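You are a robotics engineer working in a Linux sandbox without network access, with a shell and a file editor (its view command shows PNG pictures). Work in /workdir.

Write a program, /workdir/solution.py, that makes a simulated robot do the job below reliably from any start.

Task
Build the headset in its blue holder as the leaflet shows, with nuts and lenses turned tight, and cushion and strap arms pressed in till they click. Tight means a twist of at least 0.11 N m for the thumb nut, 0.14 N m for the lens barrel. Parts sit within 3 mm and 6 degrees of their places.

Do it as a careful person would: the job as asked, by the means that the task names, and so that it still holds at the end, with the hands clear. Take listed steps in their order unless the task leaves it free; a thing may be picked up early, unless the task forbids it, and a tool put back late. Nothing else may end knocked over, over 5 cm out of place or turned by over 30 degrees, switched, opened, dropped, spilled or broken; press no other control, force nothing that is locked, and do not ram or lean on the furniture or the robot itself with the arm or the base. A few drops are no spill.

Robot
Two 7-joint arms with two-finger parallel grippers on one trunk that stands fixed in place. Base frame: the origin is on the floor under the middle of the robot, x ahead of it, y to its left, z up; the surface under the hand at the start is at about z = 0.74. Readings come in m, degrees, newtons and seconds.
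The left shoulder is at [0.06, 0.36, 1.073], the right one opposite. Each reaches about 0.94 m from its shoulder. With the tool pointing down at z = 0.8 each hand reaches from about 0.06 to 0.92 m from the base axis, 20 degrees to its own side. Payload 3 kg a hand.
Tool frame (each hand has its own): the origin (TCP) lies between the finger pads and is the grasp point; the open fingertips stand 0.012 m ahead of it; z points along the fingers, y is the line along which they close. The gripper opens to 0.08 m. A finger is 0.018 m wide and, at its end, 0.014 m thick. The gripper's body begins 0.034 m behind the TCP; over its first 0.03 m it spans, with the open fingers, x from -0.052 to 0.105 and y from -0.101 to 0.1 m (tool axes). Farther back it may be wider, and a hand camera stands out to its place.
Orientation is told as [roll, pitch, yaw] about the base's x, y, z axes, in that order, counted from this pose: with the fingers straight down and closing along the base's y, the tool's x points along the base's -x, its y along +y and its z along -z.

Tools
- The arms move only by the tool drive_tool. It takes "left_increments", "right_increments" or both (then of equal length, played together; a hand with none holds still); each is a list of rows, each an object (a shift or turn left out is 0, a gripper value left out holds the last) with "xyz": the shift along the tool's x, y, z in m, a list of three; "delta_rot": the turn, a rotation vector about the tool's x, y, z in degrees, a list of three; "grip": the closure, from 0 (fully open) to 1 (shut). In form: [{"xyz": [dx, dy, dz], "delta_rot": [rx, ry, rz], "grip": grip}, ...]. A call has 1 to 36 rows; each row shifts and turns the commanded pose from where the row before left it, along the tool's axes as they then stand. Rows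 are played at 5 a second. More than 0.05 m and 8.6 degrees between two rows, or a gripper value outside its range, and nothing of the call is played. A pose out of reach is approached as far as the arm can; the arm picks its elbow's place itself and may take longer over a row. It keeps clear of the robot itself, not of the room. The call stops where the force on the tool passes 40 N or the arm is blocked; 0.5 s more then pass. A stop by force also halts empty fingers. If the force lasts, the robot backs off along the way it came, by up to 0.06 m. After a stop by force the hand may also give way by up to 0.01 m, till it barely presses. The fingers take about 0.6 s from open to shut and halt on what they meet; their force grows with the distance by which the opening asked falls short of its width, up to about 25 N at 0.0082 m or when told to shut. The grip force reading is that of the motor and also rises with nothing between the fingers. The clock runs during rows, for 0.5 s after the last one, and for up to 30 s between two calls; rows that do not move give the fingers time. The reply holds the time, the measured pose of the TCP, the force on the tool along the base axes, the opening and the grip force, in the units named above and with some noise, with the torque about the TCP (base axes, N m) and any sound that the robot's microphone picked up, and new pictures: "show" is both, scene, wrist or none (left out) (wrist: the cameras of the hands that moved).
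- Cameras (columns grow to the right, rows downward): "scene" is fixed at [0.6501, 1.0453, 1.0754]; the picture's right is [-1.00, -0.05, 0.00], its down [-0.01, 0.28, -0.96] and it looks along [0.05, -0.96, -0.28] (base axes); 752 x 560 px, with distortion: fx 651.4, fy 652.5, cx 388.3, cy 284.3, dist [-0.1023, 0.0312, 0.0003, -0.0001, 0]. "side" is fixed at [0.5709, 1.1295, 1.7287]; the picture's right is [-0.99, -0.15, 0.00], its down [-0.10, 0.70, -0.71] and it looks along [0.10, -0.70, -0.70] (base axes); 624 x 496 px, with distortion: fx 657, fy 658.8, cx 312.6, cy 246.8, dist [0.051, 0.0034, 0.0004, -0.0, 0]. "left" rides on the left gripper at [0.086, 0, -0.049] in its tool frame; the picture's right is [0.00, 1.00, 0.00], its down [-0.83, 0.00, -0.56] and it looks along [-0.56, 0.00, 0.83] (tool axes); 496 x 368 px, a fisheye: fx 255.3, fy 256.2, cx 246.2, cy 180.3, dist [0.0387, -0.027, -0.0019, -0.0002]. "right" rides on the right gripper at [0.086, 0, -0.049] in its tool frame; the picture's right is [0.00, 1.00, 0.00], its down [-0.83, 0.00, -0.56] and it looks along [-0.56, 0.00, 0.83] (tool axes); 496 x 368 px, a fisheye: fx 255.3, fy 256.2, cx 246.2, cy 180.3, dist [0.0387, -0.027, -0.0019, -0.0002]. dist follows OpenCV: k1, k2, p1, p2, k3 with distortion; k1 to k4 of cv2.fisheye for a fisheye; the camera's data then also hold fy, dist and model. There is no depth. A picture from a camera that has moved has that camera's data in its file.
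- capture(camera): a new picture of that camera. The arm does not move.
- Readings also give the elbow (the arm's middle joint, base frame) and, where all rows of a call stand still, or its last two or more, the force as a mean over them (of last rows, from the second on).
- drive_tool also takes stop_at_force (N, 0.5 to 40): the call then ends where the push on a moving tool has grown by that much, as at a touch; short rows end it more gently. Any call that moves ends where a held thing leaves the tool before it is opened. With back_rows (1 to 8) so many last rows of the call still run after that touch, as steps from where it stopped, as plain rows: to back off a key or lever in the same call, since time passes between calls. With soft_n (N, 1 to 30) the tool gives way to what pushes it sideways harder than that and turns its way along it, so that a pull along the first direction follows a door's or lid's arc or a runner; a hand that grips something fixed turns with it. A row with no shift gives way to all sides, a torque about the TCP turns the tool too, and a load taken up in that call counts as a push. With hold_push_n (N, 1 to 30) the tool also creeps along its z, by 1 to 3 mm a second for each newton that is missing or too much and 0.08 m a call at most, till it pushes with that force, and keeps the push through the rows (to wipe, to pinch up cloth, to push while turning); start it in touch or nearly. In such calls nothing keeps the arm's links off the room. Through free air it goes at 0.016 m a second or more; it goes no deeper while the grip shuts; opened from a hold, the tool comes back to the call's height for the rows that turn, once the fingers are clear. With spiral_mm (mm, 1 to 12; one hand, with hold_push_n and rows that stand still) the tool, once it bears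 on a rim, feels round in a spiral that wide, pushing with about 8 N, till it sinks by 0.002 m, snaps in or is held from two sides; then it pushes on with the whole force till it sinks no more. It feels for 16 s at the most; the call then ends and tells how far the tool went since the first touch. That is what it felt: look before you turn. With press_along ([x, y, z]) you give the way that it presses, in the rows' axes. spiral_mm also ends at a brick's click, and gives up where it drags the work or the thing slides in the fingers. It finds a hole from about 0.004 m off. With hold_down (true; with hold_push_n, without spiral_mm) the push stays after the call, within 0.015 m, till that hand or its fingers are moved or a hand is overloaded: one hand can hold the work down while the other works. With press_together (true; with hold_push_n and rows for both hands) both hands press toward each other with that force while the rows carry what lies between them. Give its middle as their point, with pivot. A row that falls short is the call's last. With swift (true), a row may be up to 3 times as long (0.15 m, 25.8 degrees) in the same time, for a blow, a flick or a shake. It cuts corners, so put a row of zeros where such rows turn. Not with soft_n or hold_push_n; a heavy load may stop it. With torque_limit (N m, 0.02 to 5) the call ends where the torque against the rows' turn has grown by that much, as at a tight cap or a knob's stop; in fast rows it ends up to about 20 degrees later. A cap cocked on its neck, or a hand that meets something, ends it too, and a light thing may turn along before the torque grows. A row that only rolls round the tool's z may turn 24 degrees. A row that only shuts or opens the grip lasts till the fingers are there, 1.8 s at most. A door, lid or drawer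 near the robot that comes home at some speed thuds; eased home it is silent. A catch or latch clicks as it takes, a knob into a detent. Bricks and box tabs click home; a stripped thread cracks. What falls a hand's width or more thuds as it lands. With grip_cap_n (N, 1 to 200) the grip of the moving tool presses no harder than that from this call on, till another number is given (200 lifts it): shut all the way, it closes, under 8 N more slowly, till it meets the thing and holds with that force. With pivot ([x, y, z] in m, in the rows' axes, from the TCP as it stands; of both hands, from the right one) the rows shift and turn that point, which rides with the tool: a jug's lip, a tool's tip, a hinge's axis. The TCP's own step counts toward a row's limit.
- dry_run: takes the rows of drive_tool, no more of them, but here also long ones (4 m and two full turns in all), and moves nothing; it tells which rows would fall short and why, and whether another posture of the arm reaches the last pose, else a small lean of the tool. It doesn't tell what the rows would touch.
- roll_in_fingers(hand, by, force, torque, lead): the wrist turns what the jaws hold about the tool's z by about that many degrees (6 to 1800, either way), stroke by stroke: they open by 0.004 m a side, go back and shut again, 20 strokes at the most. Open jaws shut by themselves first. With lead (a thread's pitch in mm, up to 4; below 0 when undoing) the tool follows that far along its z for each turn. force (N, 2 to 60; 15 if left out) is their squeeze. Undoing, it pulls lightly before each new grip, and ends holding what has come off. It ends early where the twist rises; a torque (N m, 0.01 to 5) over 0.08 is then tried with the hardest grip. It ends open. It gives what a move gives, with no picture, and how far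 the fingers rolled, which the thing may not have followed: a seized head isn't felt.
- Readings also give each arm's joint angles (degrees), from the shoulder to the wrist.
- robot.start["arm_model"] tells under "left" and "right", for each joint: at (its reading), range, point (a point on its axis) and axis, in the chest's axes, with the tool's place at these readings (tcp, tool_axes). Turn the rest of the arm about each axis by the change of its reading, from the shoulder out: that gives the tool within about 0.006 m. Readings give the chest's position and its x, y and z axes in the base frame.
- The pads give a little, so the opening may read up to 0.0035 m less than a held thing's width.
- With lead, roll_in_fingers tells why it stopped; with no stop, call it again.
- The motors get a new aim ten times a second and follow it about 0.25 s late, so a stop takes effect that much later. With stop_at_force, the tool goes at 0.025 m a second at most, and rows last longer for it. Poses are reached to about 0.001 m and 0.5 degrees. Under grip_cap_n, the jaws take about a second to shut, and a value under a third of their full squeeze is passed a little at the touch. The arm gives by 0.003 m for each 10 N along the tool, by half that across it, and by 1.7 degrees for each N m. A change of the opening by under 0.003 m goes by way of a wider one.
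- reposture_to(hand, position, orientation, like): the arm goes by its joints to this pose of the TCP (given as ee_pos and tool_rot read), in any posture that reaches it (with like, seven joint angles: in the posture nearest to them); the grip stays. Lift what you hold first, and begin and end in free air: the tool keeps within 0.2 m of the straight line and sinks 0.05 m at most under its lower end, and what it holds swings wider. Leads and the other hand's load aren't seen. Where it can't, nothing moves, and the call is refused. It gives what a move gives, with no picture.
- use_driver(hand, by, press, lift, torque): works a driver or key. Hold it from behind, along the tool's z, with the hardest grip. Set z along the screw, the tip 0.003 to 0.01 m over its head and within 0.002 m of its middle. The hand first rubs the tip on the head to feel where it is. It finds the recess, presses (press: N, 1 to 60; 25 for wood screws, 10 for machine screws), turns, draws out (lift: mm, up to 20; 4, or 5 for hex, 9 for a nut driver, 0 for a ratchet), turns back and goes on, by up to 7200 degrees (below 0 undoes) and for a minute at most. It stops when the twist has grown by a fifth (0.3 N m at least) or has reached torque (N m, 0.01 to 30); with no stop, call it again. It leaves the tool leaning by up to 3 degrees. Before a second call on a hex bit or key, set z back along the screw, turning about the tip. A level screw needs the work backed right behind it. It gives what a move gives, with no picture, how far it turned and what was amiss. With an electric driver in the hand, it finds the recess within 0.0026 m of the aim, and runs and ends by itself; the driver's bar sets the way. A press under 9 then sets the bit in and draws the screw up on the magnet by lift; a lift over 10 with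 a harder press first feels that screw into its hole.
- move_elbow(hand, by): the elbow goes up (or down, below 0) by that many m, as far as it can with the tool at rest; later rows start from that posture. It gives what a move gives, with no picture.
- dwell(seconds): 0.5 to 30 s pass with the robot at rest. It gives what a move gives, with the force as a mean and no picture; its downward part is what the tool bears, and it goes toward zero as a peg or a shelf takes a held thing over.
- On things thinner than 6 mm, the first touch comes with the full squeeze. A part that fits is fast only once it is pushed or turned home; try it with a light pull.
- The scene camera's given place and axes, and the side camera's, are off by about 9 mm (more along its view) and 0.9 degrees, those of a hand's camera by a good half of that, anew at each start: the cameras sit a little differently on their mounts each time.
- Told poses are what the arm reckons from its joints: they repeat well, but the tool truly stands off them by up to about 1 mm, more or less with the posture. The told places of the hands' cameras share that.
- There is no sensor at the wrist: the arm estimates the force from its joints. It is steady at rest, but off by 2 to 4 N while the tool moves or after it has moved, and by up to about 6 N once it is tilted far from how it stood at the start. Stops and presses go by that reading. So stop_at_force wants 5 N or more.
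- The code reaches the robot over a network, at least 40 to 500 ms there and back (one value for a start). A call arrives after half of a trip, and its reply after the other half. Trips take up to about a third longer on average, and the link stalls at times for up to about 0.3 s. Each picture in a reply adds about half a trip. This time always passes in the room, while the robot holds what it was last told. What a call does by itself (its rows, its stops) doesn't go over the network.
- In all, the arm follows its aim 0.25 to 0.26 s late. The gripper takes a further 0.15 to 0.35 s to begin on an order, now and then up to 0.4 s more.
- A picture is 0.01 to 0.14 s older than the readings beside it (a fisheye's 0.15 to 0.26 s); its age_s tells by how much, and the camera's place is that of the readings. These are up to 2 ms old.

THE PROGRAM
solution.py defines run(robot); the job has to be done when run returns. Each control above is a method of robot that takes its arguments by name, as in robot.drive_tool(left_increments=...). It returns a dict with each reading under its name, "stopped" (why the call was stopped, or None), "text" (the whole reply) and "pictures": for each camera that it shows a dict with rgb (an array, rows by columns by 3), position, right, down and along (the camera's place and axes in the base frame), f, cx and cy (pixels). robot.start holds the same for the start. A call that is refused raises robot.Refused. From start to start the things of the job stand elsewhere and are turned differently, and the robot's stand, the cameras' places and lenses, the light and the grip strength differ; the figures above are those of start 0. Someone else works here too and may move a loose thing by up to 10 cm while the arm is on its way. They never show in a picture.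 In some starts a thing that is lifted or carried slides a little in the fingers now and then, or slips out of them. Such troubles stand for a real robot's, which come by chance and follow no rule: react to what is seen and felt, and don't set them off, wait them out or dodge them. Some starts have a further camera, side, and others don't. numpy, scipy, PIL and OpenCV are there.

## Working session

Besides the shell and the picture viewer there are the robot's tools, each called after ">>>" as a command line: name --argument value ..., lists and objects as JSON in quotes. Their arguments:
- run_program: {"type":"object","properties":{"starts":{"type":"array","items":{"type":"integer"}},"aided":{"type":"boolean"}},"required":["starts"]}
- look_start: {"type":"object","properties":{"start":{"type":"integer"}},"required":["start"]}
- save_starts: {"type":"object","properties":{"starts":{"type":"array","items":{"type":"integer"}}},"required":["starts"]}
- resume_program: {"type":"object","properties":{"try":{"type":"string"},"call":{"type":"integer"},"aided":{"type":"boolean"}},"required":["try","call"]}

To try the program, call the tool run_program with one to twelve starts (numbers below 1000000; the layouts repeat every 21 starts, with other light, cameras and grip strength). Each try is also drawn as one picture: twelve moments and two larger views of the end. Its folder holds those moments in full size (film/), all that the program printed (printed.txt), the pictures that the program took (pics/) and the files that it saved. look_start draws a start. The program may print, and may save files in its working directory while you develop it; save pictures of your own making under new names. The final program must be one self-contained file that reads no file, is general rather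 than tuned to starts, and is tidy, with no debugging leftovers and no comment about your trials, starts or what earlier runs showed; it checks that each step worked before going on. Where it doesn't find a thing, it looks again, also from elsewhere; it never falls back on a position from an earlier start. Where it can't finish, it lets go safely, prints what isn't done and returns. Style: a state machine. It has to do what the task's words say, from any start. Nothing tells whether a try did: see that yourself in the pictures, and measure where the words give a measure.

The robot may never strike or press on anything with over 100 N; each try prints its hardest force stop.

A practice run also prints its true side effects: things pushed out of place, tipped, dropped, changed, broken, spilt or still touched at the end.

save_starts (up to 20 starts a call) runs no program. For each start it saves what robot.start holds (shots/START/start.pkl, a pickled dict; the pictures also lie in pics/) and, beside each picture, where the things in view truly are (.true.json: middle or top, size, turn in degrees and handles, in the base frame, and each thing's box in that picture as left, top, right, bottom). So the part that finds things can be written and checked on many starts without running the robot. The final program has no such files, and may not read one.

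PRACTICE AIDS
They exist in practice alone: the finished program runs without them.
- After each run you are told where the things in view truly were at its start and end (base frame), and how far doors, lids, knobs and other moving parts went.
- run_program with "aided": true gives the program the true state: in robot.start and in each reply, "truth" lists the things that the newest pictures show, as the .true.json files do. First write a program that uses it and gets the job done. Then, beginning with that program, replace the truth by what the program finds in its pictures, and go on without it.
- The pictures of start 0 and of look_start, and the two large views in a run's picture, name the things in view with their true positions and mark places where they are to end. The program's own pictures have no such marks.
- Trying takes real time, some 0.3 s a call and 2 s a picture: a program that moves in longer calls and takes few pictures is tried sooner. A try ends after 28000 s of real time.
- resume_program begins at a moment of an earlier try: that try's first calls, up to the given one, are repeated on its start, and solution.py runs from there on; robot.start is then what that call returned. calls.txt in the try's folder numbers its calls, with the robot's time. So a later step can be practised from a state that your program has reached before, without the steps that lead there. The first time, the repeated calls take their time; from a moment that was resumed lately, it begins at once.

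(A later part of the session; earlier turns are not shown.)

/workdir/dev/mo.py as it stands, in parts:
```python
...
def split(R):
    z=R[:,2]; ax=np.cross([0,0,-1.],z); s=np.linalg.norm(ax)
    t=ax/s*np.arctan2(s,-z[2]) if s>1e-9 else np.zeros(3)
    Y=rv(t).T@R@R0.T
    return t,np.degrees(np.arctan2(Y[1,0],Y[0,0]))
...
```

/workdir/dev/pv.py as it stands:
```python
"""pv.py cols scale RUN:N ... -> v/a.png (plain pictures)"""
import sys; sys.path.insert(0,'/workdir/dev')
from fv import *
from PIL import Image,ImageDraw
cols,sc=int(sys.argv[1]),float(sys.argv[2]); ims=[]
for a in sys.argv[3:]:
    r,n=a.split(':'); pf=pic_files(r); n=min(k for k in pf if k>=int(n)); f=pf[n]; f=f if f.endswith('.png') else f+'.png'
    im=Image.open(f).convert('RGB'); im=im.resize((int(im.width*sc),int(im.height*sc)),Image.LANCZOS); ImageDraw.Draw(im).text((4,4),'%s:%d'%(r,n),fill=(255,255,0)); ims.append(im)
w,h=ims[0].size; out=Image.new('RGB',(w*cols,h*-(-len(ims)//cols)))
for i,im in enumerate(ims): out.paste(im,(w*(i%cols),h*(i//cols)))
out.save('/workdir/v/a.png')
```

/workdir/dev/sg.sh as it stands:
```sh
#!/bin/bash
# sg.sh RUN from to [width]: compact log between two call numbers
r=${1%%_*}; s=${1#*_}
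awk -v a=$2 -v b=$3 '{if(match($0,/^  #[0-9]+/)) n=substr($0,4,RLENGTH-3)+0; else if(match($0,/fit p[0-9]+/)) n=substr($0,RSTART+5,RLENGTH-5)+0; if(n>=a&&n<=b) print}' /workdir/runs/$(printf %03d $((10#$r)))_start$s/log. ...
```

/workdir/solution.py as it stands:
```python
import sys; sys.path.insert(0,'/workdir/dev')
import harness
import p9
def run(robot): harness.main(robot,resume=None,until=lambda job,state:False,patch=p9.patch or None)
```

```bash
cd /workdir; python3 dev/dr.py 44; dev/sg.sh 44_52 50 100 170 | grep -v "^seen"
```

```text
044_start45
  DROP housing [ 26. -73. 75.] loc <1 m.54 t18/18 z33> app246 set <2 m.61 t0f/0 z17> app265 car ins ins OK 
  DROP nut [ -3. -71. 56.] loc <4 m.29 t71/90 z7 OFF4> !Giving up: no hand can take the thumb nu !SKIP left thumb nut app319 rel321 app323 car 
  DROP nut [288. 50. 26.] loc <6 m.66 t0f/0 z8> app344 car ins ins OK 
  DROP barrel [ 42. -68. 68.] loc <8 m.47 t180/180 z11> app393 set <9 m.26 t0f/0 z11> app412 car ins ins OK 
  DROP barrel [464. -38. 26.] loc <11 m.52 t0f/0 z11> app452 car ins ins OK 
  DROP cushion [ -0. -15. 83.] loc <13 m.47 t12/12 z85 OFF4> app493 set <14 m.45 t0f/0 z27> app511 car ins ins OK 
  DROP arm [ 27. -186. 29.] loc b.77 <16 m.48 t0f/90 z5> b.86 app553 car ins ins OK 
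  DROP arm [ 94. -30. 169.] loc b.28 <18 m.30 t90/0 z67> b.53 app596 set <19 m.53 t0f/90 z5> b.84 app614 car ins ins OK 
044_start48
  DROP housing [-0. 0. 56.] loc <1 m.55 t15/15 z56> app228 set <2 m.60 t0f/0 z17> app246 car ins ins OK 
  DROP nut [ 84. -99. 41.] loc <4 m.66 t0f/0 z8> app300 car ins ins OK 
  DROP nut [178. -80. 62.] loc <6 m.62 t0f/0 z8> !Giving up: no hand can take the thumb nu !SKIP right thumb nut app355 car 
  DROP barrel [ 76. -65. 68.] loc <8 m.51 t0f/0 z11> app378 car ins ins OK 
  DROP barrel [154. -95. 62.] loc <10 m.29 t29/0 z57 OFF185> app419 set <11 m.53 t0f/0 z57 OFF172> app438 car ins ins OK 
  DROP cushion [275. -76. 26.] loc <13 m.46 t0f/0 z27> app482 car ins pre ins OK 
  DROP arm [ -27. -158. 53.] loc b.64 <15 m.56 t0f/90 z5> b.81 app527 set app541 app544 car ins put set app561 car ins ins OK 
  DROP arm [ 72. -109. 82.] loc b.68 <17 m.46 t0f/90 z5> b.65 !Giving up: no hand can take the strap ar !SKIP right strap arm fin 
044_start50
  DROP housing [-124. -128. 32.] loc <1 m.54 t5/5 z25> app236 set <2 m.57 t0f/0 z17> app254 car ins ins OK 
  DROP nut [ 233. -167. 26.] loc <4 m.65 t0f/0 z8> app294 car ins ins OK 
  DROP nut [122. -52. 56.] loc <6 m.25 t54/0 z56 OFF205> !Giving up: no hand can take the thumb nu !SKIP right thumb nut app365 car 
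  DROP barrel [ 55. -94. 54.] loc <8 m.37 t0f/0 z11> app387 car ins ins OK <10 m.43 t0f/0 z57 OFF199> 
  DROP barrel [152. -40. 50.] loc <12 m.46 t0f/0 z57 OFF180> app467 car ins ins OK 
  DROP cushion [212. -64. 62.] loc <14 m.34 t6/6 z32 OFF4> app511 set <15 m.45 t0f/0 z27> app529 rel532 app534 car ins pre ins OK 
  DROP arm [ -33. -177. 58.] loc b.60 <17 m.51 t0f/90 z5> b.77 app578 app581 set app594 car ins ins OK 
  DROP arm [ 94. -97. 83.] loc b.72 <19 m.42 t0f/90 z5> b.78 app636 rel644 app646 rel653 loc b.64 <21 m.43 t0f/90 z5> b.76 app668 set app680 car ins ins OK 
044_start52
  DROP housing [449. 14. 50.] loc <1 m.55 t0f/0 z17> app259 car ins ins OK 
  DROP nut [-79. -90. 26.] loc <3 m.51 t0f/0 z8> app311 car ins ins OK 
  DROP nut [ 195. -147. 26.] loc <5 m.53 t0f/0 z8> app361 car ins ins OK 
  DROP barrel [ 49. -35. 68.] loc <7 m.34 t5/5 z66> app410 set <8 m.41 t0f/0 z11 OFF295> app430 car ins ins OK 
  DROP barrel [32. 7. 74.] loc <10 m.34 t0/0 z59> app470 set <11 m.43 t0f/0 z57 OFF155> app489 car ins ins OK 
  DROP cushion [ -1. -61. 104.] loc <13 m.08 t41/180 z27 OFF237> sea sea <21 m.13 t0f/180 z27> sea sea <29 m.12 t0/180 z27 OFF8> sea sea !Giving up: too many tries to find the fa !SKIP face cushion app715 rel722 app724 rel729 loc b.77 <31 m.51 t0f/90 z5 OFF128> b.83 app744 rel755 app757 rel762 loc b.77 <33 m.51 t0f/90 z5 OFF119> b.84 app777 rel784 app786 rel791 loc b.77 <35 m.50 t0f/90 z5 OFF119> b.83 app806 rel809 app811 rel816 loc b.76 <37 m.32 t0f/90 z5> b.80 app831 rel837 app839 rel845 loc b.78 <39 m.34 t0f/90 z5> b.80 app859 rel864 app866 rel871 loc b.75 <41 m.34 t0f/90 z5> b.81 app885 rel890 app892 set app904 car 
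  DROP arm [-93. -30. 170.] loc b.00 <43 m.24 t90/0 z67> b.37 app927 car ins ins OK <44 m.56 t0f/90 z5> b.73 
  DROP arm [ -16. -131. 42.] loc b.74 <46 m.53 t0f/90 z5> b.77 app1013 car ins ins OK 
#50 148s R 19r  [600.4 -659.7 1020.1] [0.1 0.0 0.0] w34.1 F [-0.1 -0.9 -0.5] 
#51 156s L 36r  [546.3 -19.0 806.1] [-0.2 29.8 143.0] w30.2 F [0.3 0.2 1.6] 
#52 158s L 1r  [546.4 -19.0 806.0] [-0.2 29.8 143.0] w30.2 F [0.3 0.4 1.7] 
TRUE camera module [0.548, -0.02, 0.748] yaw -125.0 tilt 0 [0.74, 0.756]
fit p53 camera module sup 0.75 n65 [-0.83 -0.87 -0.07 0.00 -0.00 0.82]
fit p53 camera module sup 0.76 n65 [-0.83 -0.89 -0.06 0.00 0.00 0.77]
PICK @53
#54 160s L 3r  [548.1 -18.8 784.5] [-0.2 29.9 143.5] w30.2 F [0.6 -0.8 1.4] 
#55 162s L 7r saf=8.0 [547.4 -20.1 762.6] [-0.2 29.9 143.5] w30.2 F [0.2 -1.3 2.0] 
#56 163s L 2r  [547.4 -20.1 762.6] [-0.2 29.9 144.0] w15.0 F [0.2 -1.2 1.3] 
TRUE camera module [0.548, -0.02, 0.748] yaw -125.0 tilt 0 [0.74, 0.756]
fit p57 camera module sup 0.76 n46 [-0.06 0.41 -0.01 -0.00 -0.01 0.31]
CARRY @57
#58 167s L 12r  [725.5 -2.2 796.4] pg[-0.70 0.24 21.79 -0.11 -0.17 -0.09] w15.0 F [2.9 -1.0 0.4] 
INSERT @58
TRUE camera module [0.726, -0.002, 0.782] yaw -90.0 tilt 0 [0.774, 0.79]
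fit p59 camera module sup 0.65 n47 [-0.02 -0.05 -0.02 -0.01 -0.07 0.01]
fit p59 camera module sup 0.64 n47 [-0.15 -0.06 0.04 -0.02 -0.55 0.02]
fit p59 camera module sup 0.63 n47 [-0.33 -0.06 0.28 -0.02 -0.84 0.02]
fit p59 cover sup 0.80 n271 [0.24 0.28 -0.08 -0.01 -0.00 0.04]
#60 169s L 2r  [725.5 -3.1 788.8] pg[-0.12 -0.01 14.17 -0.17 -0.16 -0.12] w15.0 F [2.4 -0.3 0.6] 
#61 172s L 10r saf=8.0 [725.3 -3.1 774.7] pg[-0.19 -0.05 0.08 0.23 0.01 -0.02] w15.0 F [0.1 0.8 4.5] 
TRUE camera module [0.726, -0.003, 0.76] yaw -90.0 tilt 0 [0.752, 0.768]
fit p62 camera module sup 0.54 n47 [0.09 0.01 0.04 -0.00 -0.03 -0.00]
fit p62 camera module sup 0.56 n47 [0.04 0.01 0.46 0.00 0.20 -0.01]
fit p62 camera module sup 0.58 n47 [0.26 -0.00 0.80 0.01 1.20 -0.02]
fit p62 cover sup 0.78 n246 [-0.25 -0.44 0.05 -0.01 0.00 0.09]
#63 174s L 2r  [725.3 -3.1 774.8] pg[0.02 0.31 0.21 0.09 0.01 -0.11] w15.0 F [0.7 0.4 1.3] 
#64 175s L 2r  [725.2 -3.1 774.7] [0.0 30.6 179.4] w21.0 F [0.2 0.3 1.2] 
INSPECT @64
#65 177s L 4r  [724.9 -2.0 815.3] [0.0 30.6 179.4] w21.0 F [1.1 -0.8 -0.3] 
TRUE camera module [0.726, -0.003, 0.76] yaw -90.0 tilt 0 [0.752, 0.768]
fit p66 cover sup 0.82 n283 [-0.53 -0.01 0.19 -0.01 0.00 -0.01]
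fit p66 camera module sup 0.69 n65 [-0.31 0.16 -0.02 -0.01 0.01 -0.07]
fit p66 camera module sup 0.69 n65 [-0.52 0.13 0.17 -0.09 0.46 -0.37]
APPROACH @66 right camera module <- camera module left tilt 30 final cost 1.1 open 30 [729.2 311.4 740.0 61.4 0.0] 
#67 186s L 36r  [727.7 263.8 828.3] [-17.4 16.1 22.6] w30.1 F [0.4 -0.8 0.7] 
#68 189s L 10r  [729.3 312.6 809.5] [-0.2 29.6 61.2] w30.1 F [0.8 -1.0 -1.4] 
TRUE camera module [0.73, 0.312, 0.748] yaw -27.0 tilt 0 [0.74, 0.756]
fit p69 camera module sup 0.78 n65 [0.49 -0.43 -0.01 0.00 0.00 1.77]
fit p69 camera module sup 0.78 n65 [0.49 -0.43 -0.01 -0.00 0.00 1.71]
PICK @69
#70 191s L 3r  [729.5 313.3 785.1] [-0.1 29.9 63.1] w30.1 F [-0.9 -0.4 1.5] 
#71 193s L 7r saf=8.0 [730.6 312.8 763.0] [-0.1 29.9 63.0] w30.1 F [-0.7 -0.6 1.5] 
#72 195s L 2r  [730.6 312.9 763.0] [-0.1 29.9 63.1] w15.0 F [-0.5 -0.7 1.6] 
TRUE camera module [0.731, 0.312, 0.748] yaw -27.0 tilt 0 [0.74, 0.756]
fit p73 camera module sup 0.65 n45 [-0.05 0.20 -0.01 -0.00 -0.00 -0.62]
CARRY @73
#74 204s L 36r  [727.6 -26.0 804.0] pg[-61.78 2.39 30.74 -8.64 -23.27 37.14] w15.0 F [1.3 -0.4 1.2] 
#75 206s L 8r  [724.5 -96.4 796.7] pg[0.10 0.08 21.69 -0.20 -0.09 0.05] w15.0 F [0.1 0.4 1.4] 
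INSERT @75
TRUE camera module [0.725, -0.096, 0.782] yaw 90.0 tilt 0 [0.774, 0.79]
fit p76 camera module sup 0.62 n47 [-0.03 -0.06 -0.03 0.00 -0.05 -0.02]
fit p76 camera module sup 0.65 n46 [-0.01 -0.03 -0.18 0.01 -0.47 -0.06]
fit p76 camera module sup 0.65 n46 [-0.04 -0.03 -0.18 0.02 -0.60 -0.06]
fit p76 cover sup 0.67 n355 [0.63 0.37 -0.08 -0.01 0.01 0.02]
#77 208s L 2r  [725.4 -96.9 789.6] pg[-0.18 0.64 14.56 -0.15 0.08 -0.08] w15.0 F [1.8 -0.6 1.8] 
#78 211s L 10r saf=8.0 [725.1 -97.1 775.1] pg[0.02 0.38 0.06 -0.05 0.09 -0.08] w15.0 F [1.9 -0.8 4.2] 
TRUE camera module [0.726, -0.097, 0.76] yaw 90.0 tilt 0 [0.752, 0.768]
fit p79 camera module sup 0.62 n47 [0.07 0.00 0.09 -0.00 -0.01 -0.00]
fit p79 camera module sup 0.66 n46 [-0.34 -0.02 1.03 -0.02 0.38 0.02]
fit p79 camera module sup 0.67 n37 [-0.03 0.04 -0.55 0.01 -3.23 -0.01]
fit p79 cover sup 0.68 n329 [-0.34 0.31 0.14 -0.01 0.01 -0.06]
#80 213s L 2r  [724.9 -97.3 775.9] pg[0.56 -0.18 0.95 -0.16 0.17 0.03] w15.0 F [2.4 0.0 0.7] 
#81 214s L 2r  [725.0 -97.4 776.2] [-0.3 29.8 -179.9] w25.9 F [2.5 0.1 0.5] 
INSPECT @81
#82 216s L 4r  [725.4 -97.1 816.1] [-0.3 29.8 -179.9] w25.9 F [2.5 -1.1 -0.8] 
TRUE camera module [0.726, -0.097, 0.76] yaw 90.0 tilt 0 [0.752, 0.768]
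fit p83 cover sup 0.72 n357 [-0.03 -0.11 0.12 -0.00 0.01 -0.03]
fit p83 camera module sup 0.75 n65 [0.00 0.39 0.01 -0.02 -0.02 0.01]
fit p83 camera module sup 0.77 n65 [0.07 0.38 0.43 -0.12 -0.73 0.14]
APPROACH @83 main board <- main board left tilt 10 final cost 3.0 open 30 [776.1 155.3 740.0 79.5 0.0] 
#84 224s L 34r  [776.2 155.4 804.4] [-0.2 10.0 -10.5] w30.1 F [1.6 0.9 -0.3] 
TRUE main board [0.778, 0.155, 0.746] yaw 80.0 tilt 0 [0.74, 0.753]
fit p85 main board sup 0.72 n395 [-0.41 -1.15 -0.27 -0.00 0.00 -0.05]
fit p85 main board sup 0.72 n395 [-0.42 -1.16 -0.27 -0.01 0.00 -0.05]
PICK @85
#86 226s L 3r  [776.8 155.0 781.3] [-0.2 10.1 -10.5] w30.1 F [-0.6 1.8 -1.0] 
#87 229s L 7r saf=8.0 [778.2 155.2 759.5] [0.4 9.9 -10.4] w30.1 F [-1.1 3.0 -0.1] 
#88 230s L 2r  [778.3 155.0 759.9] [0.3 9.9 -10.4] w15.0 F [-1.0 1.4 0.3] 
TRUE main board [0.778, 0.155, 0.747] yaw 80.0 tilt 0 [0.74, 0.753]
fit p89 main board sup 0.59 n303 [0.34 -0.18 -0.13 0.02 -0.00 -0.03]
CARRY @89
#90 238s L 31r  [674.5 -50.1 855.1] pg[0.58 -90.80 79.67 0.02 -0.20 0.13] w15.0 F [-0.1 0.6 -0.5] 
TRUE main board [0.675, -0.05, 0.841] yaw -90.0 tilt 0 [0.835, 0.848]
fit p91 main board sup 0.64 n303 [0.25 0.14 -0.28 0.07 0.01 0.15]
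fit p91 main board sup 0.65 n303 [0.37 0.19 -0.54 0.15 -0.21 0.21]
fit p91 main board sup 0.65 n303 [0.38 0.19 -0.54 0.15 -0.20 0.21]
fit p91 cover sup 0.67 n403 [0.84 -1.04 -0.10 -0.00 0.01 -0.04]
#92 241s L 7r  [765.0 -50.5 834.1] pg[-0.44 0.57 58.39 0.23 -0.18 0.04] w15.0 F [1.4 0.5 1.9] 
#93 242s L 2r saf=12.0 [764.7 -50.7 832.4] pg[-0.24 0.27 56.69 0.23 -0.18 0.04] w15.0 F [1.6 0.5 2.1] 
INSERT @93
TRUE main board [0.765, -0.051, 0.819] yaw -90.0 tilt 0 [0.812, 0.826]
fit p94 main board sup 0.67 n303 [0.10 0.13 -0.21 0.02 -0.10 0.01]
fit p94 main board sup 0.67 n303 [0.13 0.13 -0.27 0.02 -0.18 0.01]
fit p94 main board sup 0.67 n303 [0.13 0.12 -0.28 0.03 -0.18 0.02]
fit p94 cover sup 0.85 n129 [-0.77 0.26 -0.09 -0.00 0.00 0.01]
#95 244s L 2r  [765.0 -51.0 825.2] pg[0.06 0.36 49.28 -0.07 0.20 0.12] w15.0 F [1.1 -0.2 -0.4] 
#96 250s L 27r saf=8.0 [765.4 -50.8 775.8] pg[-0.04 0.72 -0.12 -0.17 -0.10 0.07] w15.0 F [0.0 0.5 1.7] 
TRUE main board [0.766, -0.051, 0.763] yaw -90.0 tilt 0 [0.756, 0.769]
fit p97 main board sup 0.50 n298 [0.03 0.04 -0.15 0.02 -0.10 -0.00]
fit p97 main board sup 0.50 n295 [0.02 0.05 -0.19 0.03 -0.18 -0.01]
fit p97 main board sup 0.50 n290 [0.02 0.04 -0.19 0.04 -0.20 0.00]
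fit p97 cover sup 0.78 n222 [-0.26 0.47 -0.09 -0.03 -0.02 0.00]
#98 252s L 2r  [766.5 -50.5 776.5] pg[-0.18 1.28 0.43 -0.27 0.27 0.03] w15.0 F [-0.6 1.2 -0.8] 
#99 254s L 2r  [766.6 -50.6 776.8] [0.0 9.8 179.5] w25.9 F [0.0 1.6 -0.3] 
INSPECT @99
#100 255s L 4r  [766.9 -50.6 817.6] [0.0 9.8 179.5] w25.9 F [0.3 1.6 -1.0] 
TRUE main board [0.767, -0.051, 0.762] yaw -90.0 tilt 0 [0.756, 0.769]
```

```bash
cd /workdir; grep -n "DROP" runs/044_start52/log.txt; awk '/DROP face cushion/{c=1} c&&c++<22' runs/044_start52/log.txt | sed 's/ Tz [-0-9.]* q\[[^]]*\]//' | cut -c1-200; ls runs/044_start52/pics | tail -4; ls runs/044_start52/film; python3 dev/pv.py 3 1 44_52:255 44_52:263 44_52:267 44_52:270 44_52:515 44_52:520
```

```text
451:DROP visor housing row 5 of 33 at [449.  14.  50.]
547:DROP thumb nut row 6 of 17 at [-79. -90.  26.]
635:DROP thumb nut row 6 of 17 at [ 195. -147.   26.]
722:DROP lens barrel row 17 of 24 at [ 49. -35.  68.]
826:DROP lens barrel row 14 of 15 at [32.  7. 74.]
935:DROP face cushion row 1 of 6 at [ -1. -61. 104.]
1513:DROP strap arm row 3 of 6 at [-93. -30. 170.]
1652:DROP strap arm row 6 of 26 at [ -16. -131.   42.]
DROP face cushion row 1 of 6 at [ -1. -61. 104.]
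  #517 1546s R 6r  [744.0 -136.9 870.1] pg[0.29 -15.20 31.84 0.18 0.06 0.21] w20.3 F [0.5 0.4 -1.2] 
  #518 1548s R 2r  [743.9 -137.0 870.1] pg[0.39 -15.30 31.84 0.18 0.06 0.21] w0.0 F [-0.1 0.4 -1.2] 
RECOVER @518
  #519 1550s R 3r  [743.4 -136.9 899.9] [0.1 -0.5 -0.1] w0.0 F [-1.0 0.2 -0.7] 
LOCATE @519
  #520 1552s R 9r  [709.4 -86.4 904.8] [0.0 0.1 44.9] w79.8 F [0.2 0.5 0.7] 
      TRUE face cushion [0.554, -0.08, 0.767] yaw -103.0 tilt 180 [0.74, 0.794]
  #522 1557s R 18r  [751.7 -57.1 912.0] [0.2 15.0 144.9] w79.8 F [-0.3 0.1 1.1] 
      TRUE face cushion [0.554, -0.08, 0.767] yaw -103.0 tilt 180 [0.74, 0.794]
  #524 1565s R 33r  [739.1 -44.3 912.2] [-0.2 15.0 -55.0] w79.8 F [0.0 -0.8 -0.8] 
      TRUE face cushion [0.554, -0.08, 0.767] yaw -103.0 tilt 180 [0.74, 0.794]
     TUMBLED [521, 523, 525] face cushion merit 0.09 FAR [757.1 -44.0 810.9] yaw -90 tilt 0
EXAMINE @525
  #526 1580s R 18r  [722.3 -78.6 923.7] [-0.1 -10.1 44.9] w79.8 F [0.8 0.3 0.4] 
      TRUE face cushion [0.554, -0.08, 0.767] yaw -103.0 tilt 180 [0.74, 0.794]
  #528 1585s R 17r  [772.5 -54.9 932.3] [-0.1 4.9 144.8] w79.8 F [-0.6 -0.3 -0.4] 
      TRUE face cushion [0.554, -0.08, 0.767] yaw -103.0 tilt 180 [0.74, 0.794]
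  #530 1593s R 32r  [729.7 -3.4 923.5] [0.1 -10.1 -54.9] w79.8 F [0.1 -0.2 -0.3] 
      TRUE face cushion [0.554, -0.08, 0.767] yaw -103.0 tilt 180 [0.74, 0.794]
     TUMBLED [527, 529, 531] face cushion merit 0.08 NEAR [791.9 -33.9 868.4] yaw 86 tilt 41
996_left.json
996_left.png
998_left.json
998_left.png
00_0s.png
01_65s.png
02_157s.png
03_314s.png
04_495s.png
05_786s.png
06_1124s.png
07_1416s.png
08_1759s.png
09_2440s.png
10_3021s.png
11_3589s.png
```

View /workdir/v/a.png

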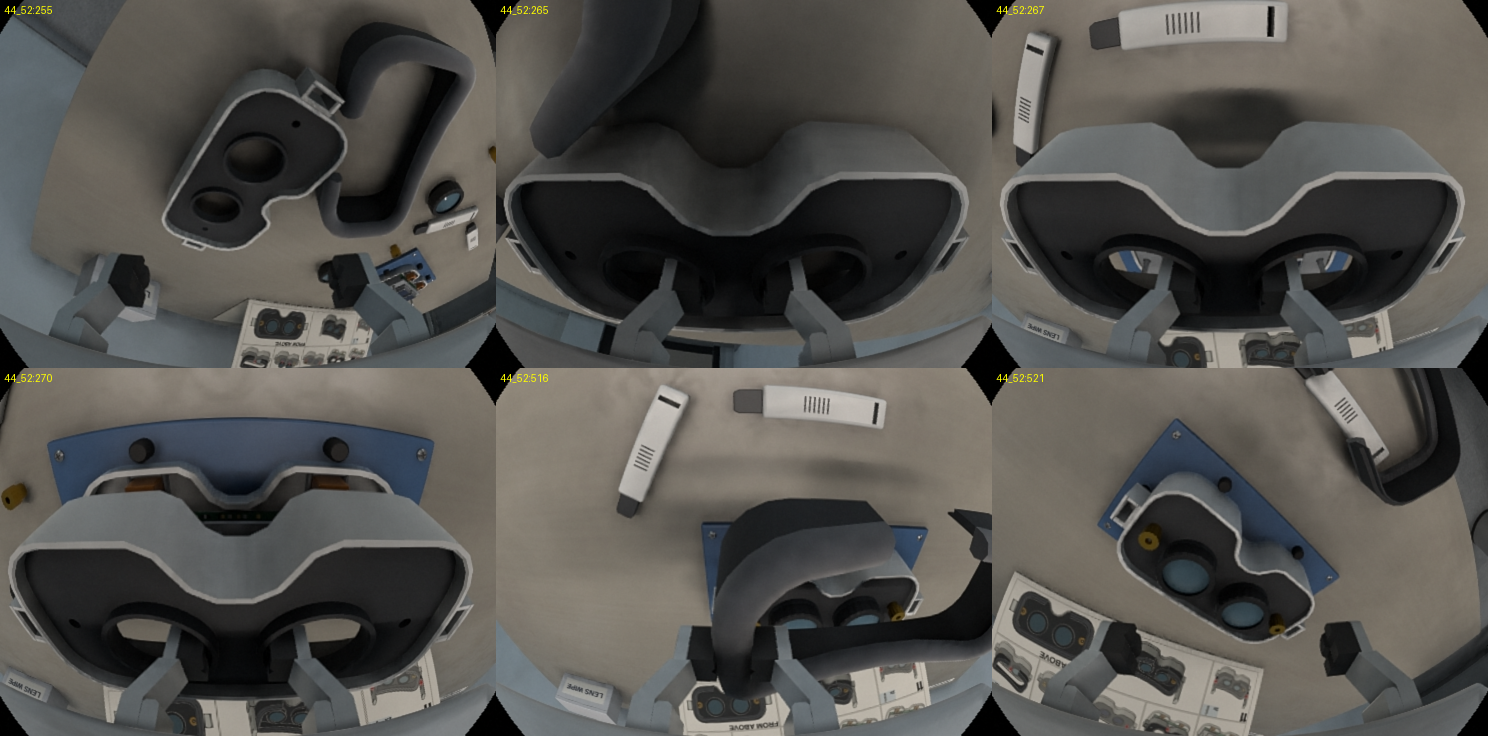

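```bash
cd /workdir; python3 - <<'E'
import re
for l in open('/workdir/runs/044_start52/log.txt'):
    m=re.match(r'  #(\d+) .* F \[(.*?)\] Tz (\S+)',l)
    if m and int(m[1])>268:
        F=[float(x) for x in m[2].split()]
        if max(map(abs,F))>11 or 'heard' in l or 'STOP' in l and 'force' not in l: print(re.sub(r' q\[.*?\]','',l.strip())[:190])
E
dev/sg.sh 44_52 905 945 170 | grep -v "^seen\|^TRUE"
```

```text
#720 2360s L 3r  [611.7 -200.8 793.2] [0.7 42.9 150.3] w38.2 F [1.3 -2.3 28.2] Tz 0.19
#727 2373s L 3r  [601.5 -197.4 793.8] [0.8 43.4 150.2] w38.6 F [2.1 -3.3 24.7] Tz 0.22
#753 2506s L 3r  [589.3 -193.6 793.5] [1.4 43.2 150.3] w38.4 F [-0.2 -0.6 26.9] Tz 0.19
#888 3106s R 3r  [580.0 -117.6 786.5] [-1.3 0.4 -65.1] w39.7 F [-1.1 -0.6 21.2] Tz 0.28
#890 3109s R 4r  [578.1 -118.7 831.1] [0.1 0.1 -65.6] w38.7 F [0.3 1.2 -0.5] Tz -0.01 heard: thud
#913 3167s L 7r  [758.4 60.1 943.0] pg[-0.54 -0.93 78.03 -0.05 0.02 0.16] w31.2 F [1.1 -1.0 1.6] Tz -0.01 heard: thud
#940 3285s L 15r saf=8.0 [759.0 58.9 854.4] pg[-0.56 0.03 1.15 0.27 0.03 -0.01] w24.2 F [1.1 -1.9 2.6] Tz 0.25 heard: snap | STOP 15 force
#1026 3576s R 16r saf=8.0 [760.7 -162.1 863.6] pg[-0.10 0.05 -0.04 0.01 0.53 -0.16] w24.2 F [-1.5 -0.9 4.1] Tz 0.24 heard: snap
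#905 3152s L 32r  [593.3 -38.1 801.9] [0.0 45.3 -120.3] w38.1 F [-1.0 1.6 0.2] 
fit p906 strap arm sup 0.60 n131 [-1.66 0.35 -0.15 -0.00 -0.00 0.05]
fit p906 strap arm sup 0.59 n131 [-1.74 0.36 -0.12 -0.00 -0.00 0.06]
PICK @906
#907 3154s L 3r  [595.3 -36.2 778.7] [0.0 44.9 -120.2] w38.1 F [1.4 1.6 1.7] 
#908 3156s L 7r saf=8.0 [594.8 -37.0 757.2] [0.0 44.9 -120.2] w38.1 F [0.3 1.1 0.8] 
#909 3158s L 2r  [594.7 -37.0 757.1] [0.0 44.9 -120.2] w24.2 F [0.6 1.3 0.8] 
fit p910 strap arm sup 0.46 n107 [-0.50 0.18 -0.04 -0.00 -0.00 -0.23]
CARRY @910
#911 3164s L 22r  [669.2 59.2 920.8] pg[0.18 -90.19 56.10 0.13 0.10 -0.02] w24.2 F [0.7 -0.8 -0.7] 
fit p912 strap arm sup 0.42 n108 [0.04 0.03 0.03 -0.06 -0.19 -0.01]
fit p912 strap arm sup 0.49 n109 [0.06 0.02 -0.29 -0.04 -1.38 0.00]
fit p912 strap arm sup 0.51 n109 [1.40 -0.05 0.83 -0.00 0.20 -0.02]
fit p912 visor housing sup 0.35 n652 [-0.09 -0.34 -0.20 -0.00 0.01 -0.12]
DROP strap arm row 3 of 6 at [-93. -30. 170.]
#913 3167s L 7r  [758.4 60.1 943.0] pg[-0.54 -0.93 78.03 -0.05 0.02 0.16] w31.2 F [1.1 -1.0 1.6] heard: thud
#914 3169s L 2r  [758.4 60.1 943.0] pg[-0.54 -0.93 78.03 -0.05 0.02 0.16] w0.0 F [1.4 -0.4 1.2] 
RECOVER @914
#915 3170s L 3r  [758.7 59.7 973.2] [-0.1 -43.7 -89.9] w0.0 F [0.4 -0.8 0.6] 
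LOCATE @915
#916 3175s L 16r  [724.8 82.5 904.4] [0.0 -0.1 -45.0] w79.8 F [0.3 0.0 0.4] 
#918 3180s L 18r  [753.1 40.9 912.2] [0.0 14.8 54.7] w79.8 F [-0.8 0.4 0.1] 
#920 3188s L 33r  [765.3 53.6 912.3] [0.0 14.9 -144.8] w79.8 F [1.2 1.0 0.3] 
TUMBLED [917, 919, 921] strap arm merit 0.25 FAR [730.2 46.1 805.1] yaw 119 tilt 90
badge 0.00
EXAMINE @921
#922 3223s L 20r  [712.4 63.6 893.3] [-0.2 -9.9 -45.1] w79.8 F [1.8 1.7 1.4] 
#924 3228s L 18r  [715.6 25.4 893.7] [0.0 -10.1 55.1] w79.8 F [0.3 1.4 -1.0] 
#926 3236s L 32r  [751.1 60.7 893.9] [0.0 -10.1 -144.8] w79.8 F [0.0 0.1 -0.6] 
TUMBLED [923, 925, 927] strap arm merit 0.24 NEAR [728.3 48.5 805.1] yaw -88 tilt 90
badge 0.37
APPROACH @927 left strap arm <- strap arm left tilt 45 final cost 4.6 open 38.5 [629.0 -208.3 740.0 150.0 0.0] 
#928 3259s L 21r  [609.8 -197.0 802.2] [0.1 45.0 150.0] w38.4 F [1.5 -1.4 2.0] 
fit p929 strap arm sup 0.51 n131 [-0.83 1.41 -0.05 -0.00 -0.00 -0.49]
fit p929 strap arm sup 0.53 n131 [-1.87 1.43 -0.06 -0.00 -0.00 -0.50]
PICK @929
#930 3261s L 3r  [610.2 -198.4 778.9] [0.1 45.0 149.5] w38.4 F [2.6 -1.4 2.7] 
#931 3264s L 7r saf=8.0 [610.2 -198.4 756.4] [0.1 45.0 149.5] w38.4 F [4.2 -0.9 2.3] 
#932 3265s L 2r  [610.2 -198.5 756.4] [0.1 45.0 149.5] w24.2 F [4.0 -1.5 2.5] 
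fit p933 strap arm sup 0.50 n98 [0.44 -0.05 -0.02 -0.00 -0.01 -0.25]
CARRY @933
#934 3273s L 30r  [668.6 59.2 909.8] pg[-0.19 -90.61 56.72 0.10 -0.01 0.09] w24.2 F [-1.2 -1.0 1.8] 
fit p935 strap arm sup 0.47 n96 [-0.05 0.02 -0.14 -0.12 -0.00 -0.00]
fit p935 strap arm sup 0.50 n97 [0.26 0.00 -1.90 -0.12 -1.58 0.01]
fit p935 strap arm sup 0.52 n95 [1.42 -0.13 -0.71 -0.01 0.20 -0.06]
fit p935 visor housing sup 0.31 n590 [0.36 -0.35 -0.06 0.00 0.01 0.00]
#936 3276s L 7r  [758.5 58.3 931.3] pg[0.09 -0.38 78.09 0.05 -0.01 0.06] w24.2 F [0.7 -0.3 0.9] 
#937 3279s L 10r saf=12.0 [758.6 58.4 887.0] pg[-0.01 -0.25 33.79 0.05 -0.01 0.16] w24.2 F [-0.3 -1.2 1.6] 
INSERT @937
fit p938 strap arm sup 0.47 n96 [-0.05 0.02 -0.03 0.08 -0.06 0.00]
fit p938 strap arm sup 0.50 n96 [0.84 0.02 -1.68 0.05 -2.22 0.02]
fit p938 strap arm sup 0.47 n96 [0.10 0.05 -1.85 0.11 -1.43 0.02]
fit p938 visor housing sup 0.34 n244 [-0.02 0.38 -0.09 -0.00 -0.00 0.11]
#939 3281s L 2r  [758.4 58.5 879.1] pg[-0.13 -0.63 25.88 0.13 -0.07 -0.05] w24.2 F [0.8 -0.4 0.5] 
#940 3285s L 15r saf=8.0 [759.0 58.9 854.4] pg[-0.56 0.03 1.15 0.27 0.03 -0.01] w24.2 F [1.1 -1.9 2.6] heard: snap | STOP 15 force
fit p941 strap arm sup 0.61 n76 [-0.01 -0.02 -0.04 -0.06 -0.09 -0.00]
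fit p941 strap arm sup 0.65 n75 [0.93 0.06 -1.69 0.14 -2.38 0.05]
fit p941 strap arm sup 0.66 n75 [1.05 0.06 -1.58 0.12 -2.25 0.04]
fit p941 visor housing sup 0.39 n136 [0.21 0.05 -0.05 0.01 -0.00 0.02]
CLICK @941
#942 3287s L 2r  [759.0 58.9 854.4] pg[-0.54 -0.06 1.14 0.14 -0.05 -0.08] w24.2 F [0.8 -2.0 2.5] 
#943 3289s L 2r  [759.0 58.9 854.4] [0.1 -44.9 -90.1] w34.2 F [0.8 -2.5 2.7] 
INSPECT @943
#944 3290s L 4r  [758.8 59.1 894.2] [0.1 -44.9 -90.1] w34.2 F [-0.2 -0.8 -0.1] 
fit p945 visor housing sup 0.24 n219 [-0.16 0.04 -0.03 0.00 -0.00 0.02]
fit p945 strap arm sup 0.52 n110 [0.44 -0.13 0.15 0.01 -0.02 -0.10]
fit p945 strap arm sup 0.57 n111 [0.58 -0.10 -0.51 -0.13 -1.59 -0.19]
SEARCH @945
```

```bash
cd /workdir; printf 'def run(robot):\n    robot.dwell(seconds=0.5)\n' > solution.py
```

```text
(no output)
```

>>> resume_program --try "044_start52" --call 516

```text
start 52: the program ran to its end; ended at 1545 s after 1 calls; force stops 0; side effects: hs cushion is still touched; picture: runs/045_start52/film.png
truly, at the start (base frame, m): main board middle [0.778, 0.155, 0.746], turned 80.0 degrees; flat battery middle [0.57, 0.148, 0.745], turned -77.0 degrees; cooling fan middle [0.652, 0.27, 0.745], turned 164.0 degrees; screen carrier middle [0.879, 0.313, 0.749], turned 171.0 degrees; visor housing middle [0.907, -0.366, 0.757], turned 173.0 degrees; camera module middle [0.548, -0.02, 0.748], turned -125.0 degrees; eye screen middle [0.717, 0.439, 0.745], turned -128.0 degrees; camera module middle [0.73, 0.312, 0.748], turned -27.0 degrees; eye screen middle [0.57, 0.238, 0.745], turned 80.0 degrees; thumb nut middle [0.722, -0.213, 0.748], turned 5.0 degrees; lens barrel middle [0.82, -0.246, 0.751], turned -72.0 degrees; strap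 arm middle [0.588, -0.079, 0.745], turned 90.0 degrees; thumb nut middle [0.535, -0.301, 0.748], turned 86.0 degrees; lens barrel middle [0.623, -0.289, 0.751], turned -63.0 degrees; strap arm middle [0.64, -0.025, 0.745], turned -88.0 degrees; face cushion middle [0.657, -0.439, 0.767], turned 45.0 degrees
truly, at the end (base frame, m): main board middle [0.766, -0.051, 0.762], turned -90.0 degrees; flat battery middle [0.766, -0.011, 0.763], turned -90.0 degrees; cooling fan middle [0.766, -0.089, 0.763], turned 0.0 degrees; screen carrier middle [0.765, -0.051, 0.767], turned -90.0 degrees; visor housing middle [0.759, -0.05, 0.779], turned -90.0 degrees; camera module middle [0.725, -0.003, 0.76], turned -90.0 degrees; eye screen middle [0.766, -0.082, 0.778], turned 90.0 degrees; camera module middle [0.73, -0.122, 0.76], turned 180.0 degrees; eye screen middle [0.767, -0.019, 0.778], turned 90.0 degrees; thumb nut middle [0.759, 0.023, 0.796], turned -147.0 degrees; lens barrel middle [0.767, -0.082, 0.797], turned 138.0 degrees; strap arm middle [0.588, -0.079, 0.745], turned 90.0 degrees; thumb nut middle [0.76, -0.123, 0.796], turned 87.0 degrees; lens barrel middle [0.766, -0.018, 0.797], turned -11.0 degrees; strap arm middle [0.629, -0.21, 0.745], turned 150.0 degrees; face cushion middle [0.669, -0.051, 0.871], turned -90.0 degrees
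```

```bash
cd /workdir; dev/sg.sh 44_52 266 284 170 | grep -v "^seen\|^TRUE"; grep -n "^APPROACH" runs/044_start52/log.txt | cut -c1-70 | head -22
```

```text
#266 633s R 33r  [678.0 -51.2 849.0] pg[-0.26 -90.12 53.99 -0.10 -0.02 -0.06] w24.3 F [-0.2 0.0 -2.0] 
fit p267 visor housing sup 0.44 n530 [0.15 0.05 -0.17 0.04 0.06 0.06]
fit p267 visor housing sup 0.51 n529 [0.57 0.01 -0.47 0.08 -0.21 0.15]
fit p267 visor housing sup 0.51 n526 [0.62 0.01 -0.49 0.08 -0.26 0.16]
fit p267 cover sup 0.71 n88 [-0.04 -0.09 0.06 0.00 0.00 -0.13]
#268 636s R 7r  [767.0 -51.0 830.6] pg[0.06 -0.49 35.11 0.01 0.06 0.08] w24.3 F [-1.3 0.1 -0.1] 
#269 638s R 2r saf=12.0 [767.1 -50.0 826.9] pg[-0.94 -0.44 31.42 -0.09 0.06 0.08] w24.3 F [-0.9 -0.4 -1.9] 
INSERT @269
fit p270 visor housing sup 0.51 n528 [0.04 -0.00 -0.03 0.01 -0.05 0.02]
fit p270 visor housing sup 0.51 n528 [0.06 -0.01 -0.05 0.01 -0.09 0.03]
fit p270 visor housing sup 0.51 n532 [0.07 -0.01 -0.05 0.01 -0.09 0.03]
fit p270 cover sup 0.49 n202 [-0.17 0.21 -0.01 -0.00 0.00 -0.17]
#271 640s R 2r  [768.0 -50.7 819.5] pg[-0.06 0.37 23.97 0.06 0.07 0.28] w24.3 F [-0.4 -0.1 -2.0] 
#272 643s R 14r saf=8.0 [767.8 -50.2 795.6] pg[-0.62 0.29 0.05 0.26 0.07 -0.22] w24.3 F [0.0 1.5 1.9] 
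fit p273 visor housing sup 0.48 n527 [-0.04 -0.00 0.03 -0.01 0.01 -0.00]
fit p273 visor housing sup 0.48 n522 [-0.06 0.01 0.04 -0.01 0.02 -0.00]
fit p273 visor housing sup 0.48 n527 [-0.06 0.00 0.04 -0.01 0.03 -0.00]
fit p273 cover sup 0.31 n79 [-0.66 0.00 0.06 -0.00 -0.00 -0.14]
#274 645s R 2r  [767.5 -50.5 795.9] pg[-0.32 -0.23 0.42 -0.05 0.07 -0.22] w24.3 F [-1.4 0.7 -1.7] 
#275 647s R 2r  [767.7 -50.2 796.2] [0.2 0.2 -0.2] w35.4 F [-1.3 0.3 -1.0] 
INSPECT @275
#276 648s R 4r  [767.7 -50.0 836.2] [0.2 0.2 -0.2] w35.4 F [-1.7 -0.5 -0.4] 
fit p277 cover sup 0.45 n121 [-0.08 -0.24 0.07 0.00 -0.00 -0.04]
fit p277 visor housing sup 0.51 n630 [-0.35 -0.04 -0.12 0.01 0.05 -0.29]
fit p277 visor housing sup 0.52 n628 [-0.42 0.02 -0.17 0.09 0.00 -0.34]
APPROACH @277 left thumb nut <- thumb nut right tilt 0 stage cost 0.4 open 30 [723.0 -212.3 740.0 -0.0 0.0] 
#278 653s R 9r  [722.6 -212.1 806.1] [0.1 0.1 30.0] w30.2 F [-1.8 0.0 -1.2] 
fit p279 thumb nut sup 0.72 n72 [-1.41 -1.14 -0.07 0.00 -0.00 0.00]
fit p279 thumb nut sup 0.72 n72 [-1.46 -1.17 -0.02 0.00 0.00 0.00]
PICK @279
#280 655s R 3r  [721.8 -213.0 783.7] [0.1 0.1 30.0] w30.2 F [-1.4 0.9 -0.6] 
#281 657s R 7r saf=8.0 [721.6 -213.1 761.4] [-0.3 -0.2 30.0] w30.2 F [-1.2 -0.3 -0.7] 
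#282 659s R 2r  [721.6 -213.1 761.4] [-0.3 -0.2 30.0] w14.2 F [-1.3 -0.5 -0.1] 
fit p283 thumb nut sup 0.79 n46 [-0.48 0.17 -0.03 -0.00 -0.00 -0.00]
SET_DOWN @283
#284 665s R 20r  [630.6 30.3 788.4] pg[-0.12 0.09 26.97 0.00 -0.00 0.00] w14.2 F [0.2 -1.4 -0.8] 
31:APPROACH @36 left camera module <- strap arm right tilt 0 stage cos
51:APPROACH @49 left camera module <- camera module left tilt 30 final
88:APPROACH @66 right camera module <- camera module left tilt 30 fina
125:APPROACH @83 main board <- main board left tilt 10 final cost 3.0 
167:APPROACH @101 fan <- fan left tilt 10 stage cost 1.7 open 54 [650.
186:APPROACH @113 fan <- fan right tilt 0 final cost 1.6 open 54 [630.
223:APPROACH @130 battery <- battery right tilt 10 final cost 2.4 open
259:APPROACH @146 screen carrier <- screen carrier left tilt 20 stage 
279:APPROACH @159 screen carrier <- screen carrier right tilt 20 final
327:APPROACH @180 left eye screen <- eye screen right tilt 10 final co
363:APPROACH @196 right eye screen <- eye screen left tilt 10 stage co
383:APPROACH @209 right eye screen <- eye screen right tilt 10 final c
420:APPROACH @226 visor housing <- visor housing right tilt 10 stage c
439:APPROACH @238 visor housing <- visor housing right tilt 0 final co
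473:APPROACH @259 visor housing <- visor housing right tilt 0 final co
515:APPROACH @277 left thumb nut <- thumb nut right tilt 0 stage cost 
534:APPROACH @289 left thumb nut <- thumb nut left tilt 0 final cost 0
569:APPROACH @311 left thumb nut <- thumb nut left tilt 0 final cost 0
622:APPROACH @339 right thumb nut <- thumb nut right tilt 0 final cost
657:APPROACH @361 right thumb nut <- thumb nut right tilt 0 final cost
710:APPROACH @389 left lens barrel <- lens barrel right tilt 0 final c
744:APPROACH @410 left lens barrel <- lens barrel right tilt 0 stage c
```

>>> resume_program --try "044_start52" --call 270

```text
start 52: the program ran to its end; ended at 639 s after 1 calls; force stops 0; side effects: hs housing is still touched; picture: runs/046_start52/film.png
truly, at the start (base frame, m): main board middle [0.778, 0.155, 0.746], turned 80.0 degrees; flat battery middle [0.57, 0.148, 0.745], turned -77.0 degrees; cooling fan middle [0.652, 0.27, 0.745], turned 164.0 degrees; screen carrier middle [0.879, 0.313, 0.749], turned 171.0 degrees; visor housing middle [0.907, -0.366, 0.757], turned 173.0 degrees; camera module middle [0.548, -0.02, 0.748], turned -125.0 degrees; eye screen middle [0.717, 0.439, 0.745], turned -128.0 degrees; camera module middle [0.73, 0.312, 0.748], turned -27.0 degrees; eye screen middle [0.57, 0.238, 0.745], turned 80.0 degrees; thumb nut middle [0.722, -0.213, 0.748], turned 5.0 degrees; lens barrel middle [0.82, -0.246, 0.751], turned -72.0 degrees; strap arm middle [0.588, -0.079, 0.745], turned 90.0 degrees; thumb nut middle [0.535, -0.301, 0.748], turned 86.0 degrees; lens barrel middle [0.623, -0.289, 0.751], turned -63.0 degrees; strap arm middle [0.64, -0.025, 0.745], turned -88.0 degrees; face cushion middle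 [0.657, -0.439, 0.767], turned 45.0 degrees
truly, at the end (base frame, m): main board middle [0.767, -0.051, 0.762], turned -90.0 degrees; flat battery middle [0.767, -0.012, 0.763], turned -90.0 degrees; cooling fan middle [0.767, -0.089, 0.763], turned 0.0 degrees; screen carrier middle [0.766, -0.051, 0.767], turned -90.0 degrees; visor housing middle [0.76, -0.05, 0.811], turned -90.0 degrees; camera module middle [0.728, -0.004, 0.76], turned -90.0 degrees; eye screen middle [0.767, -0.082, 0.778], turned 90.0 degrees; camera module middle [0.728, -0.098, 0.76], turned 91.0 degrees; eye screen middle [0.766, -0.019, 0.778], turned 90.0 degrees; thumb nut middle [0.722, -0.213, 0.748], turned 5.0 degrees; lens barrel middle [0.82, -0.246, 0.751], turned -72.0 degrees; strap arm middle [0.588, -0.079, 0.745], turned 90.0 degrees; thumb nut middle [0.535, -0.301, 0.748], turned 86.0 degrees; lens barrel middle [0.623, -0.289, 0.751], turned -63.0 degrees; strap arm middle [0.629, -0.21, 0.745], turned 150.0 degrees; face cushion middle [0.657, -0.439, 0.767], turned 45.0 degrees
```

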